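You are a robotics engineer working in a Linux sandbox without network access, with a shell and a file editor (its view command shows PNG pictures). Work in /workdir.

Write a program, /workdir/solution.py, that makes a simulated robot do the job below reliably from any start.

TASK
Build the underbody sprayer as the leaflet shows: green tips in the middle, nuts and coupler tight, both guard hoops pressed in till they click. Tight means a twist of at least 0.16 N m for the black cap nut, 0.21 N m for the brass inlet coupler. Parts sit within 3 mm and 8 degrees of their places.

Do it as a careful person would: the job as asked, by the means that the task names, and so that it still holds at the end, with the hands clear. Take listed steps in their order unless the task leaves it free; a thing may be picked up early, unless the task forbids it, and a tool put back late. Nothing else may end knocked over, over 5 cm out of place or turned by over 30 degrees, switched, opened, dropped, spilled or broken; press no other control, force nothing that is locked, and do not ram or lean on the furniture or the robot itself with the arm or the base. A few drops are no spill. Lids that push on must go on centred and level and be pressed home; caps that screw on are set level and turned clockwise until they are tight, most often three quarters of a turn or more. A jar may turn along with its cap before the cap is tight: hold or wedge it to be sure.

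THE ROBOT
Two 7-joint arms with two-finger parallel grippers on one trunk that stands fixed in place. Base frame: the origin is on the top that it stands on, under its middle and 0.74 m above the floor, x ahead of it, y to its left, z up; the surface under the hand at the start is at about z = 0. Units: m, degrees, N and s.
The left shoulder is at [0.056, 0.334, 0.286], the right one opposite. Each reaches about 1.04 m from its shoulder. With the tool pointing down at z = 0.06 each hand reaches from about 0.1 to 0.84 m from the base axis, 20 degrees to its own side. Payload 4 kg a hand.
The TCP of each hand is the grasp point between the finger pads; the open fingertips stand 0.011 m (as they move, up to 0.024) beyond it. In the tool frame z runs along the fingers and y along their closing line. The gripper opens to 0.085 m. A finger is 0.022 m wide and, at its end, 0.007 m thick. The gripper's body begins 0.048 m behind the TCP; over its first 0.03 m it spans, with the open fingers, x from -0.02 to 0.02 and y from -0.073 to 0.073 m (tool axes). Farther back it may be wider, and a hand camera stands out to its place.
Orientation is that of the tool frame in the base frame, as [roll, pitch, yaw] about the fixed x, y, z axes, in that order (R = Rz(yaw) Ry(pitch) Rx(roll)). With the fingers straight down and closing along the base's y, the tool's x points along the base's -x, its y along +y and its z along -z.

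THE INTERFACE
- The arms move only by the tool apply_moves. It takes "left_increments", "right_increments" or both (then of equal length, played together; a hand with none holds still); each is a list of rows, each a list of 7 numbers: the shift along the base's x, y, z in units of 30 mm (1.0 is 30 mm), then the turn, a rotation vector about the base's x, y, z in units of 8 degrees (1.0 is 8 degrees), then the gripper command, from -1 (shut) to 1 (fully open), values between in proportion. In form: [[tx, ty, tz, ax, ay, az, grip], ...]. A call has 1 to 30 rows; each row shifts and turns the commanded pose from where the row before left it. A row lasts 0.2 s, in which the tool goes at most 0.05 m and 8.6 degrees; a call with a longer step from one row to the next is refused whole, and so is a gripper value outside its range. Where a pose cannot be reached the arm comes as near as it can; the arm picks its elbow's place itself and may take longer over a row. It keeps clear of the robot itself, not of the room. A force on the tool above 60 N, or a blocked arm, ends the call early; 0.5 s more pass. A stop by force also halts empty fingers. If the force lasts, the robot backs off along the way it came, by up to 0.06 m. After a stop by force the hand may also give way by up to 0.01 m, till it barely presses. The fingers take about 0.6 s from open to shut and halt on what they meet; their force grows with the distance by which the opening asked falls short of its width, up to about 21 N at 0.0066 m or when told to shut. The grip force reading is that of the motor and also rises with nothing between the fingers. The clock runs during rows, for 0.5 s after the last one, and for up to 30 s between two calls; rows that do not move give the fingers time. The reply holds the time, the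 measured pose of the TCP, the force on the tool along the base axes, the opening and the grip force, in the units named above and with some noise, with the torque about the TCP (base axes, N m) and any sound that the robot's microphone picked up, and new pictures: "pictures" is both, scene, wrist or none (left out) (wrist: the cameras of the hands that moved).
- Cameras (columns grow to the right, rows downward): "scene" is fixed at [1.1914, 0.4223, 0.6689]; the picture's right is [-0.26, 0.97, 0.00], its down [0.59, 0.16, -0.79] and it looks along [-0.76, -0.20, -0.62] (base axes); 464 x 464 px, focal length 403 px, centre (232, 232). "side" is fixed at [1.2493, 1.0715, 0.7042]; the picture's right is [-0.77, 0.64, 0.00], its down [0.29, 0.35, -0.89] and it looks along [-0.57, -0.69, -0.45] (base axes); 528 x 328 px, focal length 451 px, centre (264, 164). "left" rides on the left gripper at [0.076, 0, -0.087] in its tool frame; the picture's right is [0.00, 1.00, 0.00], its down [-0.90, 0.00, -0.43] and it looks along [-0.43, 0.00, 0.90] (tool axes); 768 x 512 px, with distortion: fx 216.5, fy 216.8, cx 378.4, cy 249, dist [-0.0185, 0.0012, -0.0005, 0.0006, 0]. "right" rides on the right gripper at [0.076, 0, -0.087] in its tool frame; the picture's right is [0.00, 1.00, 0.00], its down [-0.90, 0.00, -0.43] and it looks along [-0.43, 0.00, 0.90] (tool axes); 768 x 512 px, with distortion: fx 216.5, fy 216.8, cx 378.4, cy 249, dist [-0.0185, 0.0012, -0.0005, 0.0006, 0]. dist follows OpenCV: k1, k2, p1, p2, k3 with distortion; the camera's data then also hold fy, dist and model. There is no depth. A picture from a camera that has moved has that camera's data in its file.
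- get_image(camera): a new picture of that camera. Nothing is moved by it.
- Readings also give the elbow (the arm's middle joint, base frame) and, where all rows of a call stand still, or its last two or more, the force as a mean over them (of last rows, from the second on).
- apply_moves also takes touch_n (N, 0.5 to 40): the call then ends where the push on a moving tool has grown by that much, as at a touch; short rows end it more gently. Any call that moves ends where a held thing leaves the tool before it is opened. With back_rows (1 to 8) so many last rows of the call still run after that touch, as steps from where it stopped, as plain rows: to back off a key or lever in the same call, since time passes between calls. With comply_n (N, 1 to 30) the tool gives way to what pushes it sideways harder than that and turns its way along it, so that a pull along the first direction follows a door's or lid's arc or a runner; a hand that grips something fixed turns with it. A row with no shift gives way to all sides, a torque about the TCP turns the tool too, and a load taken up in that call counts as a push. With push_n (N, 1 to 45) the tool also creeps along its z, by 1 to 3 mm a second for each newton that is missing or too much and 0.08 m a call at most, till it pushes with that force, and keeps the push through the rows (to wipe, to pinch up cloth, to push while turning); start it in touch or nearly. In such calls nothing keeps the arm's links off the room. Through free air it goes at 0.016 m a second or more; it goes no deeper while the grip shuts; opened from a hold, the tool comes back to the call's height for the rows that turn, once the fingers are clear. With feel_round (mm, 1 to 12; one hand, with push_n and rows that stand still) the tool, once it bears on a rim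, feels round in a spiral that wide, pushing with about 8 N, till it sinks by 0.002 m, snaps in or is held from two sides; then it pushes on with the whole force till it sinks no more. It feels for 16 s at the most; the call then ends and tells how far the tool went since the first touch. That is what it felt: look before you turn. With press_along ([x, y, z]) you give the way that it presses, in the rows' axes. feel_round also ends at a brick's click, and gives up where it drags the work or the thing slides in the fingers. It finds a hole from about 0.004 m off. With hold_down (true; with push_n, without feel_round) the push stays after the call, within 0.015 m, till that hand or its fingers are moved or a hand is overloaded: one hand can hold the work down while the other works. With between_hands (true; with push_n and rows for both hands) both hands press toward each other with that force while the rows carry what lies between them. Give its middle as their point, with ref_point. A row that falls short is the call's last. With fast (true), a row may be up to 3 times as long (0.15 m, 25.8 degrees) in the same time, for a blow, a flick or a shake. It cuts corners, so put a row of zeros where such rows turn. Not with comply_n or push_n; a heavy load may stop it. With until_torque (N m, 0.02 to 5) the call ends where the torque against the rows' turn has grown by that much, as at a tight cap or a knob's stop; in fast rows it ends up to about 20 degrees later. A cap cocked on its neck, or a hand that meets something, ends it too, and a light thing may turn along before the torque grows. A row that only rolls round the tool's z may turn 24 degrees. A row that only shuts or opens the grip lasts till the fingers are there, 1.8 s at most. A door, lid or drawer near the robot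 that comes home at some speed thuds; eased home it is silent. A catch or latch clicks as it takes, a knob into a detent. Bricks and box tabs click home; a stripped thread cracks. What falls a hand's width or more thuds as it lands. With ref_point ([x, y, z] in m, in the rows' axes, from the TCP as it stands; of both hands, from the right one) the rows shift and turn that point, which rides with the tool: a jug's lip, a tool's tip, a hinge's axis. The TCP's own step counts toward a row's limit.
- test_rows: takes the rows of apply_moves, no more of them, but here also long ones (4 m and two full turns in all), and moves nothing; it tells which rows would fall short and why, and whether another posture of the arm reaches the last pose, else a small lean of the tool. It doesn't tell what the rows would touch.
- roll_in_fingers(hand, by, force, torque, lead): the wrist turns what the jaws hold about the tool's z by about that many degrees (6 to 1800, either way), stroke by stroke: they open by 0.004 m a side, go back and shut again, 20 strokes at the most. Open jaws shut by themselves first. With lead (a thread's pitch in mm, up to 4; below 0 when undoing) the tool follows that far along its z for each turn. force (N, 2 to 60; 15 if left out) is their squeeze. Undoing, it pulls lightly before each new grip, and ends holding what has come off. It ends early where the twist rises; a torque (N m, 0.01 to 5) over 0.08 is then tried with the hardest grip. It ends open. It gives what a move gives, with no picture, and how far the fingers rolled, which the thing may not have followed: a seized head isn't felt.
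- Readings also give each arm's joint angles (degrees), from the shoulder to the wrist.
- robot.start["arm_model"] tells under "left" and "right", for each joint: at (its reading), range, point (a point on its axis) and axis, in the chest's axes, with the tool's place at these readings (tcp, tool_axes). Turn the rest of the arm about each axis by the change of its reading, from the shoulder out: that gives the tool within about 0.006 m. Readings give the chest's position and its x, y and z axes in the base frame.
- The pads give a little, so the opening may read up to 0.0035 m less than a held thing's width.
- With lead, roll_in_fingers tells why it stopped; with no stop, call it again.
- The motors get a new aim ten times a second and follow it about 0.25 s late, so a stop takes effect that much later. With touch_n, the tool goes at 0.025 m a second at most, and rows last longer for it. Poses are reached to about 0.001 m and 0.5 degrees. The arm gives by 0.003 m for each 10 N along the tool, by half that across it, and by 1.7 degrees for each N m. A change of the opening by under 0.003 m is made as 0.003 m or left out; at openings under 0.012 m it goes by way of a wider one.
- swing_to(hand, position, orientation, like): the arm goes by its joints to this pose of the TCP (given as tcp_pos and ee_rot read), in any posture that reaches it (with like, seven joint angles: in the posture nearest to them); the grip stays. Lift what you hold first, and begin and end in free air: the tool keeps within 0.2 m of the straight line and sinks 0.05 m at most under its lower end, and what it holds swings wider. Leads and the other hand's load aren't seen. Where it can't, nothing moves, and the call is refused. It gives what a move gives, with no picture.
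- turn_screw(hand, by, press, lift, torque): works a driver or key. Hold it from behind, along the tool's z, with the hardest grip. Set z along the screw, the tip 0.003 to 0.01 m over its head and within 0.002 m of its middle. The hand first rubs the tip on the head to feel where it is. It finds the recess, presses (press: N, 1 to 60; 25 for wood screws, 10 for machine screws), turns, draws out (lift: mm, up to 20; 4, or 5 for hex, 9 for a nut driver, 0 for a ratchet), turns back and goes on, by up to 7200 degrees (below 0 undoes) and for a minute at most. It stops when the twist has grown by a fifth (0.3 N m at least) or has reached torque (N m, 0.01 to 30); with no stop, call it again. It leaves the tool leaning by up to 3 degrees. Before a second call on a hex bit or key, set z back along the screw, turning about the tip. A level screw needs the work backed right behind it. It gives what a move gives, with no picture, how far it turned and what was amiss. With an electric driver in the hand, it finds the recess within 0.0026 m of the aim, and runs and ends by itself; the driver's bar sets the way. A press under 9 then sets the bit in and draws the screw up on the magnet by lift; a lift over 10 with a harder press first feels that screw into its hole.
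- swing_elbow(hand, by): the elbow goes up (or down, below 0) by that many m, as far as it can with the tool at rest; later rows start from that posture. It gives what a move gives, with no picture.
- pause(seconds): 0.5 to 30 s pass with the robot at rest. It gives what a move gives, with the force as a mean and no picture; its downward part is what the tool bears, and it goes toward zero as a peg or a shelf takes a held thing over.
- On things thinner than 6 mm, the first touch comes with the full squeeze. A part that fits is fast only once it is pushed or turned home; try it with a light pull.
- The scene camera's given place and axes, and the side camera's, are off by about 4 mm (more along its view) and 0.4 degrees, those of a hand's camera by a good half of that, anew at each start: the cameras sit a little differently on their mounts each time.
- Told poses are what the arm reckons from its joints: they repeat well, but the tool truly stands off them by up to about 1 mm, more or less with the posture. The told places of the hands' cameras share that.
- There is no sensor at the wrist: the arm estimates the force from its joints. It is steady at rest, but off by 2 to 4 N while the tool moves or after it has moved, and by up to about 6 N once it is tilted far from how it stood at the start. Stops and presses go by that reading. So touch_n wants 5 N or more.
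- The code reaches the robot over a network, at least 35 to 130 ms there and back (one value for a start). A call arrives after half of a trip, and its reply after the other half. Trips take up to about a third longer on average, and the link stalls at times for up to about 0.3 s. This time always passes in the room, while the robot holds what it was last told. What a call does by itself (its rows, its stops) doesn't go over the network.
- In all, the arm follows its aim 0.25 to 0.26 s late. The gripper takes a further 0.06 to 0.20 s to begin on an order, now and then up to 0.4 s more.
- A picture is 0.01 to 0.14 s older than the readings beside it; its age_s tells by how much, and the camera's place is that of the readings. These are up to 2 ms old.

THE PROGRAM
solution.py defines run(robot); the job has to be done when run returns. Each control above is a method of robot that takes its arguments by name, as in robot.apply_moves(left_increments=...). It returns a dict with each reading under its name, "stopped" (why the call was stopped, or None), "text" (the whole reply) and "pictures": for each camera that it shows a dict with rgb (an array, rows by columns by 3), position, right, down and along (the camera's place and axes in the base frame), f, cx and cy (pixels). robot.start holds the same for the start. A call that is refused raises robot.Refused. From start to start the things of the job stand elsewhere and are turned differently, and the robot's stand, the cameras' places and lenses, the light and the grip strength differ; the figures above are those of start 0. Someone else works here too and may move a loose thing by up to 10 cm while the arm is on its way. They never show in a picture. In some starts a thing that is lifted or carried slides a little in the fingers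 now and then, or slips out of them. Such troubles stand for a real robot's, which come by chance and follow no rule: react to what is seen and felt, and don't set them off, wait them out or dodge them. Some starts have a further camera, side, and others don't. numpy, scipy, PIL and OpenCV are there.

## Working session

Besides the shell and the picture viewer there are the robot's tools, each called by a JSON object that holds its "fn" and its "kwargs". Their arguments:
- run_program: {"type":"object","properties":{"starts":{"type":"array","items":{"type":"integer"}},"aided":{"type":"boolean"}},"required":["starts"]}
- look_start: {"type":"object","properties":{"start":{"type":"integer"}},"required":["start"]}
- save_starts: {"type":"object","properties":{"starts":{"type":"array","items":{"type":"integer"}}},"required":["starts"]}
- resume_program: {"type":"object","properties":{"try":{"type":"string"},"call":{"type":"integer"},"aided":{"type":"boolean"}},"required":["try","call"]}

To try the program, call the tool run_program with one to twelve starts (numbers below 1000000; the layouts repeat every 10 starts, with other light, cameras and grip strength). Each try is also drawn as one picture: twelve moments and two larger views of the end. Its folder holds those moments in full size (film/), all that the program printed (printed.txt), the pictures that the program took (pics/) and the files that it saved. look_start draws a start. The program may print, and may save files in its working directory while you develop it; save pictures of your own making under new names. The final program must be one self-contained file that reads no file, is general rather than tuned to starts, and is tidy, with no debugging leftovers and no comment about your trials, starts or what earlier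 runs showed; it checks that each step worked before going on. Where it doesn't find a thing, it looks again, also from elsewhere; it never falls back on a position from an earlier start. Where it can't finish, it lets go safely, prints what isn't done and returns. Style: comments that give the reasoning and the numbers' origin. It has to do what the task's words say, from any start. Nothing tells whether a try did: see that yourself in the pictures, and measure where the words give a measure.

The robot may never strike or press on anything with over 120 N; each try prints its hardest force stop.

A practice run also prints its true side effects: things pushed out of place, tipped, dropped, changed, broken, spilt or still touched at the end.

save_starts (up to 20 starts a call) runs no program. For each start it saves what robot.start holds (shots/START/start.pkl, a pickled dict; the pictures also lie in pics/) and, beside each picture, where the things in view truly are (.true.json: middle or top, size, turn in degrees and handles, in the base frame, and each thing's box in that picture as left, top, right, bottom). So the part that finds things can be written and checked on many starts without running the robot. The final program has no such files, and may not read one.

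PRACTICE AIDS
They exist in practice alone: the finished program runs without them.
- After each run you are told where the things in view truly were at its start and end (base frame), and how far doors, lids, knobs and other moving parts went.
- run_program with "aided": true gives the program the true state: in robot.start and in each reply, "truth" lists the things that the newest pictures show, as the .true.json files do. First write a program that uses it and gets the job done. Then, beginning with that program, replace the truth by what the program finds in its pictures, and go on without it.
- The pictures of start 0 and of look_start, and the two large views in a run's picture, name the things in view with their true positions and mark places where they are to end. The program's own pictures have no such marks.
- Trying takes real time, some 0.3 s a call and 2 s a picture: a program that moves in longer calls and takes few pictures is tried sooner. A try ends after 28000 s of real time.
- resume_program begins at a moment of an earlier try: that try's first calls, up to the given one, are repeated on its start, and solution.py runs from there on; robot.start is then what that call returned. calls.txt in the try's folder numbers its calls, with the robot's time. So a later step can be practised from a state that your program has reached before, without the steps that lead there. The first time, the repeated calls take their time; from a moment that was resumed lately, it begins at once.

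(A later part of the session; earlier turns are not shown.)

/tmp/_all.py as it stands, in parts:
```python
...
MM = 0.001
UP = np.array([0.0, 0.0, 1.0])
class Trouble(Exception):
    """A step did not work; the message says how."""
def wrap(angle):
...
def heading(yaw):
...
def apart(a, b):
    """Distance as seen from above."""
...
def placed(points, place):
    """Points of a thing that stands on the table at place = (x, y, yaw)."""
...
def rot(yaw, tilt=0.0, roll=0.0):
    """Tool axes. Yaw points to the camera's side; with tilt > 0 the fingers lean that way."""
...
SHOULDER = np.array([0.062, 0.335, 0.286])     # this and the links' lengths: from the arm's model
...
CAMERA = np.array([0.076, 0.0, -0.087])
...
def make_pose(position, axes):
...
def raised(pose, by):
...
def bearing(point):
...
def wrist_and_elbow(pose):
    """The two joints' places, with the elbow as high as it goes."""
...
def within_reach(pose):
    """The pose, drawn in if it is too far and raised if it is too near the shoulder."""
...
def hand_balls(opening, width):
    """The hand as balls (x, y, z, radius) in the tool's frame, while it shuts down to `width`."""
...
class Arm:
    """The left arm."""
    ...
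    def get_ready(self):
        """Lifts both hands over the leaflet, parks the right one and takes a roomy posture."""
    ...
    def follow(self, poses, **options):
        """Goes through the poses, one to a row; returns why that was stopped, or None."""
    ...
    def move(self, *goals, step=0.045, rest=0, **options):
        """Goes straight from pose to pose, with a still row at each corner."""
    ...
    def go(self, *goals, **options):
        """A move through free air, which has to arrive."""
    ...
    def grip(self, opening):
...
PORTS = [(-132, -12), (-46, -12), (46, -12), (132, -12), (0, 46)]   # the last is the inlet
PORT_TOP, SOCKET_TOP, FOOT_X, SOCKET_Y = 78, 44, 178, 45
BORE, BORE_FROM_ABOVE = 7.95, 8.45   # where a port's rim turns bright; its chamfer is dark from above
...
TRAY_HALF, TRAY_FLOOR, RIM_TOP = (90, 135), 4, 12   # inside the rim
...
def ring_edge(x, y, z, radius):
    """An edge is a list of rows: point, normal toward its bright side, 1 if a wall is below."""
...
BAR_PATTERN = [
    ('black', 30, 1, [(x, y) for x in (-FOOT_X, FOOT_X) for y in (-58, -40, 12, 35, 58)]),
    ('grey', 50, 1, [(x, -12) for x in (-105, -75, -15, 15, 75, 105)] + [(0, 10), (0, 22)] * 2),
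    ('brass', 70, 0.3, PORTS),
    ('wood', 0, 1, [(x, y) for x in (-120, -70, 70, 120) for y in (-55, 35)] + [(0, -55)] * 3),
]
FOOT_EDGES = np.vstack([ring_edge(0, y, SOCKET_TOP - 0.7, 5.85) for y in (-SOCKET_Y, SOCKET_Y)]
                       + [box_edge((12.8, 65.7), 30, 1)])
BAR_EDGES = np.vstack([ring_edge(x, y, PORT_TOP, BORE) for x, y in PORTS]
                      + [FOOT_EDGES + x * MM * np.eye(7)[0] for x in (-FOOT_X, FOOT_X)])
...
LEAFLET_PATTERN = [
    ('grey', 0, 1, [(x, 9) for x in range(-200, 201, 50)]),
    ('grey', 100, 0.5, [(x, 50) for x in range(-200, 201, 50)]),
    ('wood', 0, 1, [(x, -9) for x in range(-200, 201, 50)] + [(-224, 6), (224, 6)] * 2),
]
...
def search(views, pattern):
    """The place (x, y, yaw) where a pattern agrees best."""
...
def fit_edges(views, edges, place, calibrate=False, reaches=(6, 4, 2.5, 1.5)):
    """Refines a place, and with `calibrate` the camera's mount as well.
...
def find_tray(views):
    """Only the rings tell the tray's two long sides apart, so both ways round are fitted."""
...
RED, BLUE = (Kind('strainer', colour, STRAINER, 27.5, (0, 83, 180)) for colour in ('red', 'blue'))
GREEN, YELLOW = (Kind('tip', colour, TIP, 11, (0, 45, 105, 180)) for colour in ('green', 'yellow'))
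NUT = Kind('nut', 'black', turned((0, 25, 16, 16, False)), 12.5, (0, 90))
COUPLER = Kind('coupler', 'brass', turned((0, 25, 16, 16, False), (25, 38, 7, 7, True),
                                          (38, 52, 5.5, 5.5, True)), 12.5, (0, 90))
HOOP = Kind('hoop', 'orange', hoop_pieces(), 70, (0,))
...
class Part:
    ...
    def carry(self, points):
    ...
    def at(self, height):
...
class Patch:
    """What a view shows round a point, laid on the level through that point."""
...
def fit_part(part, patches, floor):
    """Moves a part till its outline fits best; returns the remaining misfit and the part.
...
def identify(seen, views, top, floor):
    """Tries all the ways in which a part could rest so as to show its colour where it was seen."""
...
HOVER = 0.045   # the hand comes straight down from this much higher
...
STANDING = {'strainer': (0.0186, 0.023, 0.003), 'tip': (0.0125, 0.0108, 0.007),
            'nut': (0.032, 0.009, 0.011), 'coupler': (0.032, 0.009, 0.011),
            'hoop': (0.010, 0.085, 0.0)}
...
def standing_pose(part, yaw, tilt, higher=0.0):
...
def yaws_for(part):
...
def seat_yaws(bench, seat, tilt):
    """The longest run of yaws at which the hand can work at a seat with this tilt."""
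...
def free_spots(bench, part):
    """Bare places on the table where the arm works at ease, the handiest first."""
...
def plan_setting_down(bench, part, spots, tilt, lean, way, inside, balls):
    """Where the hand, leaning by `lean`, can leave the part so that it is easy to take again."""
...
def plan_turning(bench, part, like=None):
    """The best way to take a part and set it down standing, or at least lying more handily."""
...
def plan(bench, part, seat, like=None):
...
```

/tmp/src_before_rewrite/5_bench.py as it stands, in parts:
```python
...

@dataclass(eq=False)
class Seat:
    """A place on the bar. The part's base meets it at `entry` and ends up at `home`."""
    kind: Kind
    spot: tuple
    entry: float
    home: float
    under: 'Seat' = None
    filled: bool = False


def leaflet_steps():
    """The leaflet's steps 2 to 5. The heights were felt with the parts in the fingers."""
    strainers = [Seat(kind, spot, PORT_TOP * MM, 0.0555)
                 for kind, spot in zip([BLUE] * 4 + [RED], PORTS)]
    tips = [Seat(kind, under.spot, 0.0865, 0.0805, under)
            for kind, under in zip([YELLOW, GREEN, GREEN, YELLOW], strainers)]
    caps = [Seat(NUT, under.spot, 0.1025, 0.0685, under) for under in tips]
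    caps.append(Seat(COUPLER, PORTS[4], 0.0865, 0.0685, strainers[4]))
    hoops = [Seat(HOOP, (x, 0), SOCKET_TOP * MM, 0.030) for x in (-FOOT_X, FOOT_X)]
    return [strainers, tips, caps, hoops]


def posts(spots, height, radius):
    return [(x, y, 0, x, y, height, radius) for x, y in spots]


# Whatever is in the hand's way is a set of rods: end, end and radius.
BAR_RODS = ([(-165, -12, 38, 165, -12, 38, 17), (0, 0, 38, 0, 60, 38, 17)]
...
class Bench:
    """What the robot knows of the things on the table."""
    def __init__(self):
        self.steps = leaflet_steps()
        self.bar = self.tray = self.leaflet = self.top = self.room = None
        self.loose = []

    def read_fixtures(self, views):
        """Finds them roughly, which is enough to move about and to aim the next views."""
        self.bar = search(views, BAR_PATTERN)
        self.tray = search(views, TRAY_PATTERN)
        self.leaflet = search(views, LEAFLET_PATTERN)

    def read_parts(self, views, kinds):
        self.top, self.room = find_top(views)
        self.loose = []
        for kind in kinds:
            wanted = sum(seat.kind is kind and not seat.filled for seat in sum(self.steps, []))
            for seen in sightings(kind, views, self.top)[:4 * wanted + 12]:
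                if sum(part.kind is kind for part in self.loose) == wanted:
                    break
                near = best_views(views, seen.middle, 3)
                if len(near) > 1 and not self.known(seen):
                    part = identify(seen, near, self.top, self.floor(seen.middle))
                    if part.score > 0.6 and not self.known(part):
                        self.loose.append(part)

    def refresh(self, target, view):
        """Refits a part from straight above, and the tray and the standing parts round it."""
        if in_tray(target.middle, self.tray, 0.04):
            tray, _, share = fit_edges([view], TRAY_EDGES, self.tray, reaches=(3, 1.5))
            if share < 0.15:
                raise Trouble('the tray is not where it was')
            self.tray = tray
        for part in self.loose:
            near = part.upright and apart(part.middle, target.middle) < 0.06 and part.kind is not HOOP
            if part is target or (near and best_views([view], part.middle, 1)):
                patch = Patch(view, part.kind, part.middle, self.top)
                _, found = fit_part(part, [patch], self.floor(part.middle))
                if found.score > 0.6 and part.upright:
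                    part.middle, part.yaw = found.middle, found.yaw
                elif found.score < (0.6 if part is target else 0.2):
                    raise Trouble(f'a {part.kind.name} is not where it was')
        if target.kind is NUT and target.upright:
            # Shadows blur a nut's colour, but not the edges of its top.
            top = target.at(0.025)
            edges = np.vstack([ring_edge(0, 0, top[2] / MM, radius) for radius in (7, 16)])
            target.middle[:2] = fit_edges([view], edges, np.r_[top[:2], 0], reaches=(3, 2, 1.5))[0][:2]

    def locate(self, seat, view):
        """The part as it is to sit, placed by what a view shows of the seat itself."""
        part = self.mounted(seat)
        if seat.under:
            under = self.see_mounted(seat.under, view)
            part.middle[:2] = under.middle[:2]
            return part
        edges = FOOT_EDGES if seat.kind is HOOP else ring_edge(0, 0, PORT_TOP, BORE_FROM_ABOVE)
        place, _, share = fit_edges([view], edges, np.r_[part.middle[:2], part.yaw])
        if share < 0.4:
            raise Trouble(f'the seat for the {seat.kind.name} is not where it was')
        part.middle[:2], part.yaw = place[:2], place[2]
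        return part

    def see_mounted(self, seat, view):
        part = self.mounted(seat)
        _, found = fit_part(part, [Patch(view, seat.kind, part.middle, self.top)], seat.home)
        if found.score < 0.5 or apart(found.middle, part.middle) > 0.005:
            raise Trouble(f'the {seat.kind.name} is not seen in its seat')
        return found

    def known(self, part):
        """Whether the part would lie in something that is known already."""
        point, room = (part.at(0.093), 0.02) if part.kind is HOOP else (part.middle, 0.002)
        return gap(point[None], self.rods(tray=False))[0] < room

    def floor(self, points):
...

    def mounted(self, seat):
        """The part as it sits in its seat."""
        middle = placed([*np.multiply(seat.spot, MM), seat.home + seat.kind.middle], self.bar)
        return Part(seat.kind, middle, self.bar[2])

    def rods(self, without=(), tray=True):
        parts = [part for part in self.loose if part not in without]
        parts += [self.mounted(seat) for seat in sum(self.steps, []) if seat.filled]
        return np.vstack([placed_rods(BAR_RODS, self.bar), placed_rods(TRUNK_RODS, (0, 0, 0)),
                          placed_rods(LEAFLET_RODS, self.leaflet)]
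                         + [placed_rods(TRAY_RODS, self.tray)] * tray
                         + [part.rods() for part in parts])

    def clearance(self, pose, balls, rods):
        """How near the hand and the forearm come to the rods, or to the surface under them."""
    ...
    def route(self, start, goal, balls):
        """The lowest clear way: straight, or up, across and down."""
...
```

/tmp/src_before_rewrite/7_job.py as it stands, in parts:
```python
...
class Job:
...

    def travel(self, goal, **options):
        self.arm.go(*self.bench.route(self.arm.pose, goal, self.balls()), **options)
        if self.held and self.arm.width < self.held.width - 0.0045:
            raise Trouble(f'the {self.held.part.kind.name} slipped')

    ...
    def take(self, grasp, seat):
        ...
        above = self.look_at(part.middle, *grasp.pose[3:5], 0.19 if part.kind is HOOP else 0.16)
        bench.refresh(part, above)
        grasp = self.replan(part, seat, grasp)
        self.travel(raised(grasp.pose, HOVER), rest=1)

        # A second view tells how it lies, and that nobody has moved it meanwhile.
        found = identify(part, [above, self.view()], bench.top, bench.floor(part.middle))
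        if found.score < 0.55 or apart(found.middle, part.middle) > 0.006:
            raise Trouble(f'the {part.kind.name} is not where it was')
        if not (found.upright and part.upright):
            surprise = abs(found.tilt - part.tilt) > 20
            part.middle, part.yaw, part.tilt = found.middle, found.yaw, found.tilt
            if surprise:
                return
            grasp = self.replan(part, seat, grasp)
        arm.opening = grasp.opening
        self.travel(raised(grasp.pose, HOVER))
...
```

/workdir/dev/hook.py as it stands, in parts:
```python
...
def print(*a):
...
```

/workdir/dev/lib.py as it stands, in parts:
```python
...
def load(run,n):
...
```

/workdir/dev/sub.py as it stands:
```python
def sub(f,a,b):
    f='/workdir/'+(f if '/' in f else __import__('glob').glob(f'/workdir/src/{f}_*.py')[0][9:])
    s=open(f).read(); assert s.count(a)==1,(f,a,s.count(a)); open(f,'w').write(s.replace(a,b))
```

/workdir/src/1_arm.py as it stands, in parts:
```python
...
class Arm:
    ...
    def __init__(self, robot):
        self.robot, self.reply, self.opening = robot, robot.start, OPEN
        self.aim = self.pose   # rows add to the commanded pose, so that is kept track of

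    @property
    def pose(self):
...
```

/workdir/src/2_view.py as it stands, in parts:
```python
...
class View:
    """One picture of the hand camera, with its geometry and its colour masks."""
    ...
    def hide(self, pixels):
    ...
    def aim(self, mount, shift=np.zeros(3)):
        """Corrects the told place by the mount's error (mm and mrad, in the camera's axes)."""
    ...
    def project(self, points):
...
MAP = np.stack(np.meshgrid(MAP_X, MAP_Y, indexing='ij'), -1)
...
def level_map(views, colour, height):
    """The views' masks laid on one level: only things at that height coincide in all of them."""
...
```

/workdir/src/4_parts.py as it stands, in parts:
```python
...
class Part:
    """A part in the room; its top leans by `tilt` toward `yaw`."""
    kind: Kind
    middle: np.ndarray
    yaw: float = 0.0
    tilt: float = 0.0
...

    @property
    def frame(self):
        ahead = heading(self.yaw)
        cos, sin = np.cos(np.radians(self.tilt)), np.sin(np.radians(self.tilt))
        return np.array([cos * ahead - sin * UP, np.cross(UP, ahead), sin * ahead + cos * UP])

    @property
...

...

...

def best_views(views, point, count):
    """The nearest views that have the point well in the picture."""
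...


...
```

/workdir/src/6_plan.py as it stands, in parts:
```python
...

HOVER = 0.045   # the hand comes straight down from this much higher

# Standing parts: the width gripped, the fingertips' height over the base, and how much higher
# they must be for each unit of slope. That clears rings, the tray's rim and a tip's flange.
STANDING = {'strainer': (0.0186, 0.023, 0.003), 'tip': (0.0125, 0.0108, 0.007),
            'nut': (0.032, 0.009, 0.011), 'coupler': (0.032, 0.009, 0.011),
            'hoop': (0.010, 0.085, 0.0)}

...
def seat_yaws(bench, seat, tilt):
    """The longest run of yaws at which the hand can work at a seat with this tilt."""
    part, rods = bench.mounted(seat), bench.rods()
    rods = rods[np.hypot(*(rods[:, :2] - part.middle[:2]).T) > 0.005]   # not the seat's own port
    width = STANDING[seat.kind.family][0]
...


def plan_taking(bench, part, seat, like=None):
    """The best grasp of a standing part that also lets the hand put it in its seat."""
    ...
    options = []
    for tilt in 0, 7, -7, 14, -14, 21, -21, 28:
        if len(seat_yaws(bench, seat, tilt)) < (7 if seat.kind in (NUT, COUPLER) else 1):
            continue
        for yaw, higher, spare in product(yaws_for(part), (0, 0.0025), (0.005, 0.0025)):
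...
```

View /workdir/v/a.png

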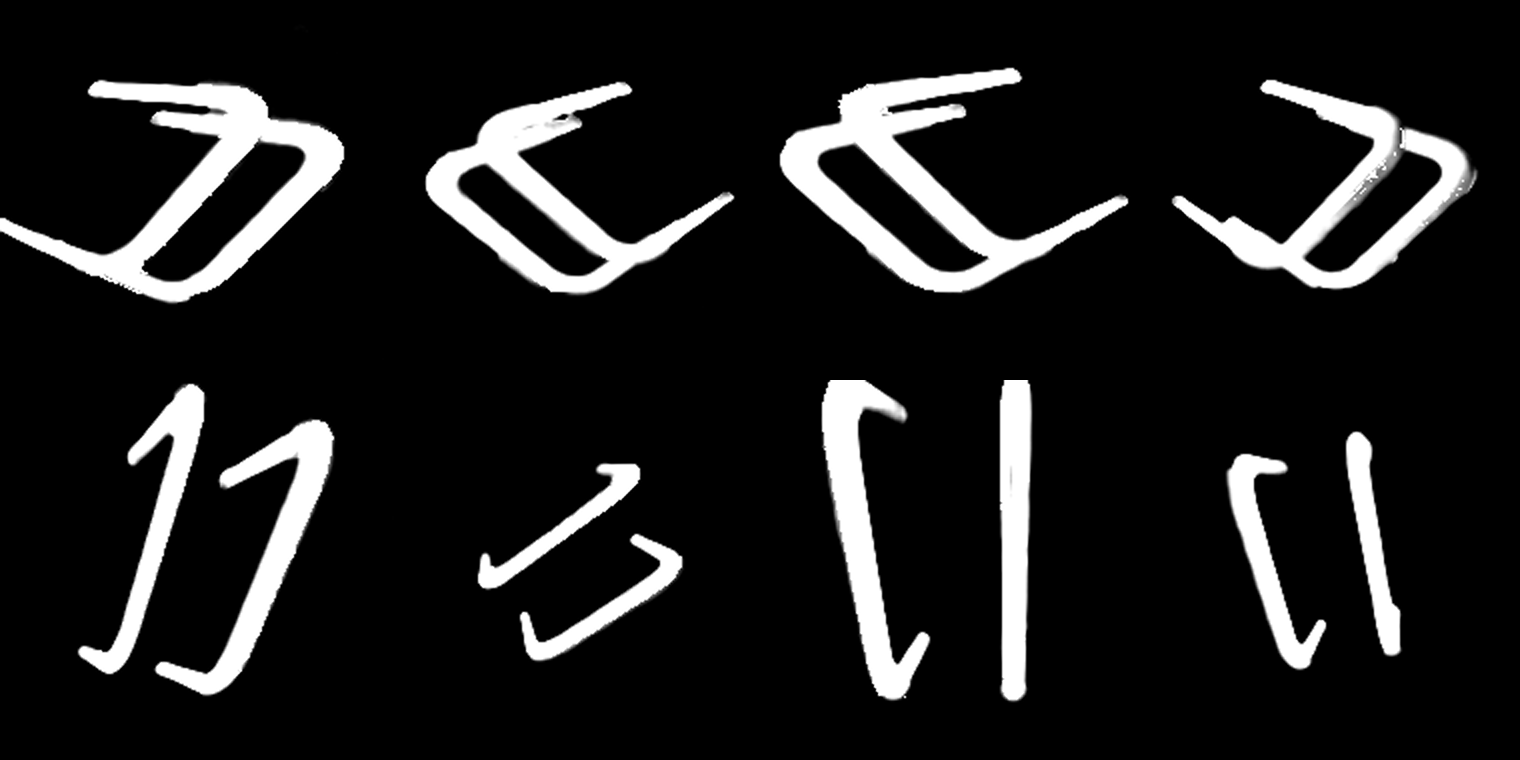

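```bash
cd /workdir; cat > /tmp/e.py <<'E'
import sys; sys.path[:0]=['dev']
from sub import sub
s=open('src/5_bench.py').read()
a=s.index('@dataclass(eq=False)\nclass Seat'); b=s.index('def posts(')
s=s[:a]+'''@dataclass(eq=False)
class Seat:
    """A place on the bar. A part's base meets it at `entry`, sinks to `rest` and ends at `home`."""
    kind: Kind
    spot: tuple
    entry: float
    rest: float
    home: float
    under: 'Seat' = None
    filled: bool = False   # the part is in it
    done: bool = False     # and has been seen there, screwed tight or clicked home
    turned: float = 0.0    # how far a cap has been screwed
    failures: int = 0      # of screwing or pressing


def leaflet_steps():
    """The leaflet's steps 2 to 5. The heights were felt with the parts in the fingers."""
    strainers = [Seat(kind, spot, PORT_TOP * MM, 0.0555, 0.0555)
                 for kind, spot in zip([BLUE] * 4 + [RED], PORTS)]
    tips = [Seat(kind, under.spot, 0.0865, 0.0805, 0.0805, under)
            for kind, under in zip([YELLOW, GREEN, GREEN, YELLOW], strainers)]
    caps = [Seat(NUT, under.spot, 0.1025, 0.074, 0.0685, under) for under in tips]
    caps.append(Seat(COUPLER, PORTS[4], 0.0865, 0.071, 0.065, strainers[4]))
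    hoops = [Seat(HOOP, (x, 0), SOCKET_TOP * MM, 0.032, 0.030) for x in (-FOOT_X, FOOT_X)]
    return [strainers, tips, caps, hoops]


'''+s[b:]
a=s.index('    def locate(self'); b=s.index('    def known(self')
s=s[:a]+'''    def locate(self, seat, view):
        """The part as it is to sit, placed by what a view shows of the seat itself."""
        part = self.mounted(seat)
        if seat.under:
            under = self.see_mounted(seat.under, view)
            if not under:
                seat.under.done = False
                raise Trouble(f'the {seat.under.kind.name} is not where it was')
            part.middle[:2] = under.middle[:2]
            return part
        edges = FOOT_EDGES if seat.kind is HOOP else ring_edge(0, 0, PORT_TOP, BORE_FROM_ABOVE)
        place, _, share = fit_edges([view], edges, np.r_[part.middle[:2], part.yaw])
        if share < (0.3 if seat.kind is HOOP else 0.4):
            raise Trouble(f'the seat for the {seat.kind.name} is not where it was')
        part.middle[:2], part.yaw = place[:2], place[2]
        return part

    def see_mounted(self, seat, view):
        """The part in its seat, or None if it is not seen there."""
        part = self.mounted(seat)
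        _, found = fit_part(part, [Patch(view, seat.kind, part.middle, self.top)], part.at(0)[2])
        if found.score > 0.5 and apart(found.middle, part.middle) < 0.006:
            return centred(found, view)
        return None

'''+s[b:]
open('src/5_bench.py','w').write(s)
sub('5',"""        if target.kind is NUT and target.upright:
            # Shadows blur a nut's colour, but not the edges of its top.
            top = target.at(0.025)
            edges = np.vstack([ring_edge(0, 0, top[2] / MM, radius) for radius in (7, 16)])
            target.middle[:2] = fit_edges([view], edges, np.r_[top[:2], 0], reaches=(3, 2, 1.5))[0][:2]
""","""        centred(target, view)
""")
sub('4',"""def best_views(""",'''def centred(part, view):
    """Shadows blur a standing nut's colour, so it is placed by the edges of its top."""
    if part.kind is NUT and part.upright:
        top = part.at(0.025)
        edges = np.vstack([ring_edge(0, 0, top[2] / MM, radius) for radius in (7, 16)])
        part.middle[:2] = fit_edges([view], edges, np.r_[top[:2], 0], reaches=(3, 2, 1.5))[0][:2]
    return part


def best_views(''')
sub('5',"""        self.steps = leaflet_steps()
""","""        self.steps = leaflet_steps()
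        self.seats = sum(self.steps, [])
""")
sub('5',"""    def read_fixtures(self, views):""",'''    def open_seats(self):
        """What is left of the leaflet's first unfinished step."""
        left = [[seat for seat in step if not seat.done and seat.failures < 2] for step in self.steps]
        return next(filter(None, left), [])

    def read_fixtures(self, views):''')
sub('5',"not seat.filled for seat in sum(self.steps, []))","not seat.filled for seat in self.seats)")
sub('5',"self.top, self.floor(seen.middle))","self.top, self.ground(seen))")
sub('5',"fit_part(part, [patch], self.floor(part.middle))","fit_part(part, [patch], self.ground(part))")
sub('5',"raise Trouble(f'a {part.kind.name} is not where it was')","raise Trouble(f'the {part.kind.name} is not where it was')")
sub('5',"""    def mounted(self, seat):
        \"\"\"The part as it sits in its seat.\"\"\"
        middle = placed([*np.multiply(seat.spot, MM), seat.home + seat.kind.middle], self.bar)
""",'''    def ground(self, part):
        """What a part rests on; the floor of the hoops' holder is as thick as the tray's."""
        return TRAY_FLOOR * MM if part.kind is HOOP else self.floor(part.middle)

    def mounted(self, seat):
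        """The part as it sits in its seat."""
        base = seat.home if seat.done else seat.rest
        middle = placed([*np.multiply(seat.spot, MM), base + seat.kind.middle], self.bar)
''')
sub('5',"for seat in sum(self.steps, []) if seat.filled]","for seat in self.seats if seat.filled and seat not in without]")
# plan
sub('6',"'hoop': (0.010, 0.085, 0.0)}","'hoop': (0.010, 0.066, 0.0)}")
sub('6',"# they must be for each unit of slope. That clears rings, the tray's rim and a tip's flange.","# they must be for each unit of slope. That clears rings, the tray's rim and a tip's flange.\n# A hoop is taken deep in the fingers, where it does not slide when pressed.")
sub('6',"part, rods = bench.mounted(seat), bench.rods()\n","part, rods = bench.mounted(seat), bench.rods(without=[seat])\n")
sub('6',"""        if len(seat_yaws(bench, seat, tilt)) < (7 if seat.kind in (NUT, COUPLER) else 1):
""","""        if not seat_yaws(bench, seat, tilt):
""")
sub('6',"    for tilt in 0, 7, -7, 14, -14, 21, -21, 28:","    for tilt in TILTS:")
sub('6',"HOVER = 0.045   # the hand comes straight down from this much higher\n","HOVER = 0.045   # the hand comes straight down from this much higher\nTILTS = (0, 7, -7, 14, -14, 21, -21, 28)\n")
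sub('6',"""def plan_taking(""",'''def working_range(bench, seat):
    """The tilt, and the first and the last yaw, for the longest clockwise stroke at a seat."""
    runs = [(tilt, seat_yaws(bench, seat, tilt)) for tilt in TILTS]
    tilt, yaws = max(runs, key=lambda run: min(len(run[1]) or -99, 13) - abs(run[0]) / 4)
    if not yaws:
        raise Trouble(f'there is no room at the seat for the {seat.kind.name}')
    ahead = bearing(bench.mounted(seat).middle)
    if seat.kind not in (NUT, COUPLER):
        return tilt, *[min(yaws, key=lambda yaw: abs(yaw - ahead))] * 2
    last = np.clip(ahead - 80, yaws[0], max(yaws[0], yaws[-1] - 160))
    return tilt, min(last + 160, yaws[-1]), last


def plan_taking(''')
# arm
sub('1',"""    @property
    def clicked(self):
        heard = [line for line in self.reply['text'].splitlines() if line.startswith('heard')]
        return any(sound in line for line in heard for sound in ('snap', 'click'))

""","")
sub('1',"""    @property
    def push(self):
        return self.reply['left_ft_force'][2]

""","")
sub('1',"so that is kept track of\n","so that is kept track of\n        self.clicked = False\n")
sub('1',"""**options)
            if self.reply['stopped']:""","""**options)
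            self.clicked |= any(line.startswith('heard') and ('snap' in line or 'click' in line)
                                for line in self.reply['text'].splitlines())
            if self.reply['stopped']:""")
E
python3 /tmp/e.py
cat > src/7_caps.py <<'E'


# ---------------------------------------------------------------- screwing

PITCH = 0.002 / 360                      # of the threads, for each degree
TIGHT = {NUT: 0.16, COUPLER: 0.21}       # N m, from the task


class Screwing:
    """Screws a cap down stroke by stroke. It meets its seat after 780 to 1200 degrees.

    There the fingers slip round it, at a twist that rises to about 0.4 N m once in 30 degrees.
    That is tight enough, and too little to strip the thread.
    """

    def __init__(self, arm, seat, cap, tilt):
        self.arm, self.seat, self.cap, self.tilt = arm, seat, cap, tilt
        self.idle = []   # readings of the twist while there is none

    def pose(self, yaw, further=0.0):
        sunk = min((self.seat.turned + further) * PITCH, self.seat.rest - self.seat.home)
        return raised(standing_pose(self.cap, yaw, self.tilt), -sunk)

    def turn(self, by, row=20.0, **options):
        """Turns the hand clockwise about the cap's axis; shut, it follows the thread down."""
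        start, shut = self.arm.aim[3], self.arm.opening == 0
        steps = np.linspace(0, by, int(np.ceil(abs(by) / row)) + 1)[1:]
        self.arm.follow([self.pose(start - step, shut * step) for step in steps],
                        fast=row > 8, **options)
        self.seat.turned += shut * (start - self.arm.aim[3])

    def feel(self):
        """Twists on through 30 degrees; returns the mean and the highest twist that it held.

        One reading is off by up to 0.1 N m, so only means of several count.
        """
        twists = []
        while len(twists) < 12 and (len(twists) != 4 or np.mean(twists) > 0.05):
            self.turn(2.5)
            twists.append(self.arm.twist - np.mean(self.idle))
        return np.mean(twists), np.convolve(twists, np.ones(3) / 3, 'valid').max()

    def run(self, first, last):
        """Begins with the open fingers round the cap, at yaw `first`."""
        arm, seat, before = self.arm, self.seat, 0.0
        for stroke in range(round(2000 / (first - last))):
            self.idle.append(arm.twist)
            arm.take_hold(self.cap.kind, STANDING[self.cap.kind.family][0])
            self.idle.append(arm.twist)
            if seat.turned > 700:
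                # A cap that runs free takes under 0.03 N m, one on its seat 0.2 in the mean.
                mean, peak = self.feel()
                if peak > TIGHT[seat.kind] and (mean > 0.17 or min(mean, before) > 0.1):
                    self.turn(35, row=7)   # makes sure of one whole slip on the seat
                    return
                before = mean
            if stroke == 0:   # pressed, so that the thread takes
                self.turn(min(arm.aim[3] - last, 120), row=7.5, push_n=5)
            elif seat.turned < 600:
                self.turn(arm.aim[3] - last)
            else:
                self.turn(arm.aim[3] - last, until_torque=0.3)
            arm.grip(0.041)
            self.idle.append(arm.twist)
            self.turn(arm.aim[3] - first)
        raise Trouble(f'the {seat.kind.name} does not get tight')
E
rm src/7_job.py; cat > src/8_job.py <<'E'


# ---------------------------------------------------------------- the job

# A part counts as inside its seat once it is no more than this above its rest.
SLACK = {'strainer': 0.010, 'tip': 0.003, 'nut': 0.004, 'coupler': 0.004, 'hoop': 0.007}
# Where to try again (mm, in the tool's x and y). The fingers centre a part along y only.
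NUDGES = [(0, 0), (1, 0), (-1, 0), (0, 1), (0, -1), (2.2, 0), (-2.2, 0)]
SMALL = (NUT, COUPLER, RED, BLUE, GREEN, YELLOW)


class Job:
    def __init__(self, robot):
        self.arm, self.bench = Arm(robot), Bench()
        self.mount = None     # the hand camera's error, once it is measured
        self.surveys = 0
        self.surveyed = ()    # the kinds whose places are known
        self.held = None      # the grasp whose part is in the fingers
        self.inside = None    # that part's middle, in the tool's frame
        self.load = np.zeros((0, 4))   # and its outline, as balls

    # -------- moving and looking

    def balls(self):
        opening = round(max(self.arm.opening, self.arm.width), 3)
        return np.vstack([hand_balls(opening, opening), self.load])

    def slipped(self):
        return self.held and self.arm.width < self.held.width - 0.0045

    def check_hold(self):
        if self.slipped():
            raise Trouble(f'the {self.held.part.kind.name} slipped out of the fingers')

    def travel(self, goal, **options):
        self.arm.go(*self.bench.route(self.arm.aim, goal, self.balls()), **options)
        self.check_hold()

    def view(self):
        mount = np.zeros(6) if self.mount is None else self.mount
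        return View(self.arm.picture(), mount, self.arm.pose, self.arm.width)

    def look_at(self, point, yaw, tilt, height=0.16):
        """Puts the camera straight over a point, or as near to that as there is room for."""
        axes, rods = rot(yaw, np.clip(tilt, -7, 21)), self.bench.rods()
        for higher, aside in sorted(product(np.arange(0, 0.25, 0.02), np.arange(0, 0.11, 0.025)), key=sum):
            eye = point + (height + higher) * UP + aside * heading(yaw)
            pose = within_reach(make_pose(eye - axes @ CAMERA, axes))
            if (self.bench.clearance(pose, self.balls(), rods) > 0.018
                    and apart(wrist_and_elbow(pose)[0], SHOULDER) > 0.12):
                break
        self.travel(pose, rest=1)
        return self.view()

    def look_at_seat(self, seat, yaw, tilt):
        middle = self.bench.mounted(seat).middle
        return self.look_at(np.r_[middle[:2], seat.entry], yaw, tilt, 0.24 if seat.kind is HOOP else 0.16)

    def survey(self, kinds):
        """Finds the bar and the parts of these kinds afresh, each time from other places."""
        bench, views = self.bench, []
        shift = 0.03 * heading(137 * self.surveys) * (self.surveys > 0)
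        self.surveys += 1
        if self.mount is None:
            for pose in (0.35, 0.22, 0.33, 0, 0, 0), (0.45, 0.17, 0.33, -70, 0, 0):
                self.arm.go(np.r_[shift, 0, 0, 0] + pose, rest=1)
                views.append(self.view())
            bench.read_fixtures(views)

        # Three sides of the bar show its place and, the first time, how the camera sits.
        middle = np.r_[bench.bar[:2], 0] + shift
        close = [self.look_at(middle + 0.07 * heading(yaw), yaw, tilt, 0.29)
                 for yaw, tilt in ((-75, 0), (65, 0), (0, 5))]
        views += close
        bar, mount, share = fit_edges(close, BAR_EDGES, search(views, BAR_PATTERN), self.mount is None)
        if share < 0.25:
            raise Trouble('the bar is not clearly seen')
        bench.bar = bar
        if self.mount is None:
            self.mount = mount
            for view in views:
                view.aim(mount)
        if kinds:
            views += self.view_hoops(views, shift) if HOOP in kinds else self.view_tray(views, shift)
            bench.leaflet = search(views, LEAFLET_PATTERN)
            bench.read_parts(views, kinds)
            self.surveyed = kinds

    def view_tray(self, views, shift):
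        points = np.r_[self.bench.tray[:2], 0] + shift + [(-0.02, y, 0) for y in (-0.16, 0, 0.15)]
        close = [self.look_at(point, bearing(point) / 2, 8, 0.24) for point in points]
        self.bench.tray, share = find_tray(views + close)
        if share < 0.15:
            raise Trouble('the tray is not clearly seen')
        return close

    def view_hoops(self, views, shift):
        """Looks closely where the other views show the most orange, leaving out a fitted hoop."""
        for seat, view in product(self.bench.steps[-1], views):
            if seat.filled:
                view.hide(view.project(self.bench.mounted(seat).carry(HOOP.rims).reshape(-1, 3)))
        orange = cv2.GaussianBlur(level_map(views, 'orange', 0.08), (0, 0), 10)
        middle = np.r_[MAP.reshape(-1, 2)[(orange * self.bench.top).argmax()], 0] + shift
        return [self.look_at(middle + step, max(yaw, bearing(middle) - 60), -7, 0.31)
                for step, yaw in (((0.1, 0.02, 0), -75), ((0, -0.07, 0), -90), ((0.05, 0, 0), -30))]

    # -------- taking and setting down

    def reach_for(self, kind, pose, opening):
        """Lowers the open fingers round a part."""
        arm = self.arm
        arm.opening = opening
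        self.travel(raised(pose, HOVER))
        if arm.move(raised(pose, 0.004), pose, step=0.005, touch_n=8):
            if arm.pose[2] > pose[2] + 0.004:
                raise Trouble(f'the fingers met something beside the {kind.name}')
            arm.go(raised(arm.aim, 0.001))

    def replan(self, grasp):
        better = plan(self.bench, grasp.part, grasp.seat, like=grasp.pose)
        if not better:
            raise Trouble(f'the {grasp.part.kind.name} is out of reach')
        return better

    def take(self, grasp):
        """Looks, grips and lifts. Does nothing more if the part lies otherwise than was thought."""
        arm, bench, part = self.arm, self.bench, grasp.part
        arm.opening = max(grasp.opening, 0.04)
        above = self.look_at(part.middle, *grasp.pose[3:5], 0.19 if part.kind is HOOP else 0.16)
        bench.refresh(part, above)
        grasp = self.replan(grasp)
        self.travel(raised(grasp.pose, HOVER), rest=1)

        # A second view tells how it lies, and that nobody has moved it meanwhile.
        found = identify(part, [above, self.view()], bench.top, bench.ground(part))
        if found.score < 0.55 or apart(found.middle, part.middle) > 0.006:
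            raise Trouble(f'the {part.kind.name} is not where it was')
        if not (found.upright and part.upright):
            surprise = abs(found.tilt - part.tilt) > 20
            part.middle, part.yaw, part.tilt = found.middle, found.yaw, found.tilt
            if surprise:
                return
            grasp = self.replan(grasp)
        self.reach_for(part.kind, grasp.pose, grasp.opening)
        arm.take_hold(part.kind, grasp.width)

        pose, axes = arm.pose, rot(*arm.pose[3:])
        self.held, self.inside = replace(grasp, pose=pose), (part.middle - pose[:3]) @ axes * [1, 0, 1]
        rims = part.carry(part.kind.rims[:, ::4].reshape(-1, 3))
        self.load = np.c_[(rims - pose[:3]) @ axes, np.zeros(len(rims))]
        bench.loose.remove(part)
        arm.go(raised(arm.aim, 0.02), raised(arm.aim, HOVER), step=0.008)
        self.check_hold()

    def carrying(self, part, axes):
        """The pose that brings the held part to where `part` is."""
        return make_pose(part.middle - axes @ self.inside, axes)

    def let_go(self):
        self.arm.grip(self.arm.width + 0.008)
        self.held, self.load = None, self.load[:0]

    def rise(self):
        self.arm.go(raised(self.arm.aim, 0.012), raised(self.arm.aim, HOVER), step=0.015)

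    def give_up_hold(self):
        """Decides to set the held part down as it was, to be gripped afresh."""
        held = self.held
        way = 1 if abs(wrap(held.pose[3] - held.part.yaw)) < 90 else -1
        _, held.goal, held.axes = plan_setting_down(
            self.bench, held.part, free_spots(self.bench, held.part), held.part.tilt,
            held.pose[4], way, self.inside, held.balls)
        if not held.goal:
            held.goal, held.axes = held.part, rot(*held.pose[3:])

    def set_down(self):
        goal, pose = self.held.goal, self.carrying(self.held.goal, self.held.axes)
        self.travel(raised(pose, HOVER))
        if not self.arm.move(raised(pose, 0.008), step=0.005, touch_n=8):
            self.arm.move(raised(pose, -0.002), step=0.001, touch_n=5)
        self.check_hold()
        self.let_go()
        self.bench.loose.append(goal)
        self.rise()

    # -------- putting parts in

    def put(self):
        """Sets the held part in its seat and lets go."""
        seat, (tilt, roll) = self.held.seat, self.held.pose[4:]
        yaws = seat_yaws(self.bench, seat, 7 * round(tilt / 7))
        if not yaws:
            return self.give_up_hold()
        yaw = min(yaws, key=lambda yaw: abs(yaw - working_range(self.bench, seat)[1]))
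        if seat.kind is HOOP:   # in line with the sockets, the hoop would hide one of them
            goal = self.bench.locate(seat, self.look_at_seat(seat, yaw - 45 * np.sign(yaw), 0))
            yaw = min(yaws_for(goal), key=lambda other: abs(other - yaw))
        else:
            goal = self.bench.locate(seat, self.look_at_seat(seat, yaw, tilt))
        self.arm.clicked = False
        if not self.insert(seat, self.carrying(goal, rot(yaw, tilt, roll))):
            self.give_up_hold()
            raise Trouble(f'the {seat.kind.name} would not go in')
        self.let_go()
        seat.filled, seat.turned = True, 0.0
        self.rise()

    def insert(self, seat, pose):
        """Lowers the held part gently; where it lands on the rim, tries beside that."""
        arm, over = self.arm, raised(pose, seat.entry - seat.rest + 0.004)
        self.travel(raised(over, 0.016))
        for x, y in NUDGES:
            nudge = np.r_[placed([x * MM, y * MM, 0], (0, 0, pose[3])), 0, 0, 0]
            # The stop comes 0.3 s late, so slow rows keep the push under 10 N.
            if not arm.move(over + nudge, step=0.004, touch_n=8):
                arm.move(raised(pose, -0.002) + nudge, step=0.0012, touch_n=6)
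            self.check_hold()
            if arm.pose[2] - pose[2] < SLACK[seat.kind.family]:
                return True
            over[2] = max(over[2], arm.pose[2] + 0.003)
            arm.go(np.r_[arm.aim[:2], over[2:]], step=0.005)
        self.rise()
        return False

    def finish(self, seat):
        """Sees that the part is in its seat, then screws a cap tight or presses a hoop home."""
        tilt, yaw, last = working_range(self.bench, seat)
        part = self.bench.see_mounted(seat, self.look_at_seat(seat, yaw, tilt))
        if not part:
            seat.filled = False
            raise Trouble(f'the {seat.kind.name} is not seen in its seat')
        if seat.rest > seat.home:
            seat.failures += 1   # until it has worked
            width = STANDING[seat.kind.family][0]
            if seat.kind is HOOP:
                yaw = min(yaws_for(part), key=lambda other: abs(other - yaw))
                self.reach_for(HOOP, standing_pose(part, yaw, tilt), width + 0.016)
                self.arm.take_hold(HOOP, width)
                self.press()
            else:
                screwing = Screwing(self.arm, seat, part, tilt)
                self.reach_for(seat.kind, screwing.pose(yaw), width + 0.012)
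                screwing.run(yaw, last)
            seat.done = True
            self.let_go()
            self.rise()
        seat.done = True

    def press(self):
        """Presses a hoop home; its clips take at about 25 N."""
        arm, start = self.arm, self.arm.aim
        for force in 28, 36, 44:
            arm.move(raised(start, -0.018), step=0.001, touch_n=force)
            arm.move(raised(arm.pose, 0.003), step=0.003)
            if arm.clicked:
                return
        raise Trouble('the hoop did not click')

    # -------- the steps

    def next_grasp(self, seats):
        """The easiest grasp for any of the empty seats; standing parts go first and make room."""
        grasps = []
        for kind in dict.fromkeys(seat.kind for seat in seats):
            seat = max((seat for seat in seats if seat.kind is kind),
                       key=lambda seat: apart(self.bench.mounted(seat).middle, SHOULDER))
            grasps += [plan(self.bench, part, seat) for part in self.bench.loose if part.kind is kind]
        if any(grasps):
            return min(filter(None, grasps), key=lambda grasp: grasp.cost + 6 * bool(grasp.goal))

        # A part that is nowhere else may have dropped into its seat, or been overlooked there.
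        for seat in seats:
            tilt, yaw, _ = working_range(self.bench, seat)
            seat.filled = bool(self.bench.see_mounted(seat, self.look_at_seat(seat, yaw, tilt)))
        raise Trouble(f'no {seats[0].kind.name} is found within reach')

    def advance(self, seats):
        """Does the next thing toward finishing these seats."""
        filled = [seat for seat in seats if seat.filled]
        if self.held and self.held.goal:
            self.set_down()
        elif filled:
            self.finish(filled[0])
        elif self.held and self.held.seat in seats:
            self.put()
        elif self.held:
            self.give_up_hold()
        elif seats[0].kind not in self.surveyed:
            self.survey((HOOP,) if seats[0].kind is HOOP else SMALL)
        else:
            self.take(self.next_grasp(seats))

    def get_clear(self):
        """Opens the fingers unless they carry something, and rises."""
        arm = self.arm
        arm.aim = arm.pose
        if arm.opening == 0 and (self.slipped() or not self.held):
            self.let_go()
        arm.move(raised(arm.aim, 0.02), within_reach(raised(arm.aim, 0.07)), step=0.015)

    def recover(self, seats):
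        """After any trouble nothing is taken for granted, least of all the bar's place."""
        self.get_clear()
        self.surveyed = ()
        self.survey(() if self.held else (HOOP,) if seats[0].kind is HOOP else SMALL)

    def build(self):
        troubles, lost = 0, False
        for _ in range(250):
            seats = self.bench.open_seats()
            if not seats or troubles > 16:
                break
            try:
                if lost:
                    self.recover(seats)
                else:
                    self.advance(seats)
                lost = False
            except (Trouble, self.arm.robot.Refused) as trouble:
                print(f'Trying again: {trouble}.')
                troubles, lost = troubles + 1, True

    def withdraw(self):
        """Sets down what is still held, and lifts the hand clear of everything."""
        try:
            self.get_clear()
            if self.held:
                self.give_up_hold()
                self.set_down()
        except (Trouble, self.arm.robot.Refused) as trouble:
            print(f'While clearing the hand: {trouble}.')
        self.arm.move(within_reach(raised(self.arm.aim, max(0.3 - self.arm.aim[2], 0))))


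def run(robot):
    job = Job(robot)
    job.arm.get_ready()
    job.build()
    job.withdraw()
    for seat in job.bench.seats:
        if not seat.done:
            state = 'is in its seat but not known to be fast' if seat.filled else 'is not fitted'
            print(f'Not done: one {seat.kind.name} {state}.')
    if all(seat.done for seat in job.bench.seats):
        print('The sprayer is built.')
E
cat > /tmp/e.py <<'E'
import sys; sys.path[:0]=['dev']
from sub import sub
sub('1',"""    def picture(self):""",'''    def take_hold(self, kind, width):
        self.grip(0)
        if not -0.0035 < self.width - width < 0.003:   # the pads give a little
            raise Trouble(f'the fingers missed the {kind.name}')

    def picture(self):''')
sub('6',"""    axes: np.ndarray = None
""","""    axes: np.ndarray = None
    seat: Seat = None
""")
sub('6',"""        grasp = plan_turning(bench, part, like)
    return grasp
""","""        grasp = plan_turning(bench, part, like)
    return grasp and replace(grasp, seat=seat)
""")
sub('8',"""        yaw = min(yaws, key=lambda yaw: abs(yaw - working_range(self.bench, seat)[1]))
""","""        _, first, _ = working_range(self.bench, seat)
        yaw = min(yaws, key=lambda other: abs(other - first))
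""")
E
python3 /tmp/e.py; cat dev/t_plan.py
```

```text
exec(open('dev/lib.py').read())
from truth_list import things
B=pickle.load(open('/tmp/bench.pk','rb'))
K={k.name:k for k in (RED,BLUE,GREEN,YELLOW,NUT,COUPLER,HOOP)}
def show(g): return 'NONE' if not g else 'cost %.1f pose %s open %.3f'%(g.cost,(g.pose*[1000,1000,1000,1,1,1]).round(),g.opening)+('' if not g.goal else ' -> %s yaw %.0f tilt %.0f tool %s'%(g.goal.middle,g.goal.yaw,g.goal.tilt,make_pose(np.zeros(3),g.axes)[3:].round()))
for s in map(int,sys.argv[1:]):
    b=Bench(); b.bar,b.tray,b.leaflet,b.top,b.room,L=B[s]; b.loose=[Part(K[n],m,y,t if t>20 else 0) for n,m,y,t in L if 'hoop' not in n]
    if not any(p.kind is COUPLER for p in b.loose):
        c={20:(.565,.037,-64),21:(.571,.063,23),22:(.595,.03,-23),29:(.541,.059,-13)}[s]; b.loose.append(Part(COUPLER,np.array([c[0],c[1],.016])-.0135*heading(c[2]),c[2],90))
    print('==',s); t0=time.time(); worst=0
    for step in b.steps[:3]:
        for seat in step:
            for it in range(4):
                c=[p for p in b.loose if p.kind is seat.kind]; c.sort(key=lambda p:not p.upright)
                t1=time.time(); g=plan(b,c[0],seat)
                if not g or g.cost>2 or g.goal: print('  ',c[0].kind.name,c[0].middle,round(c[0].yaw),round(c[0].tilt),show(g),'%.1fs'%(time.time()-t1))
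                b.loose.remove(c[0])
                if not g or not g.goal: break
                b.loose.append(g.goal)
            seat.filled=True
    print('  ',[ (lambda r:(r[0],r[-1]) if r else None)([int(a) for a in seat_yaws(b,seat,0)]) for seat in b.steps[2]],'%.1f'%(time.time()-t0))
```

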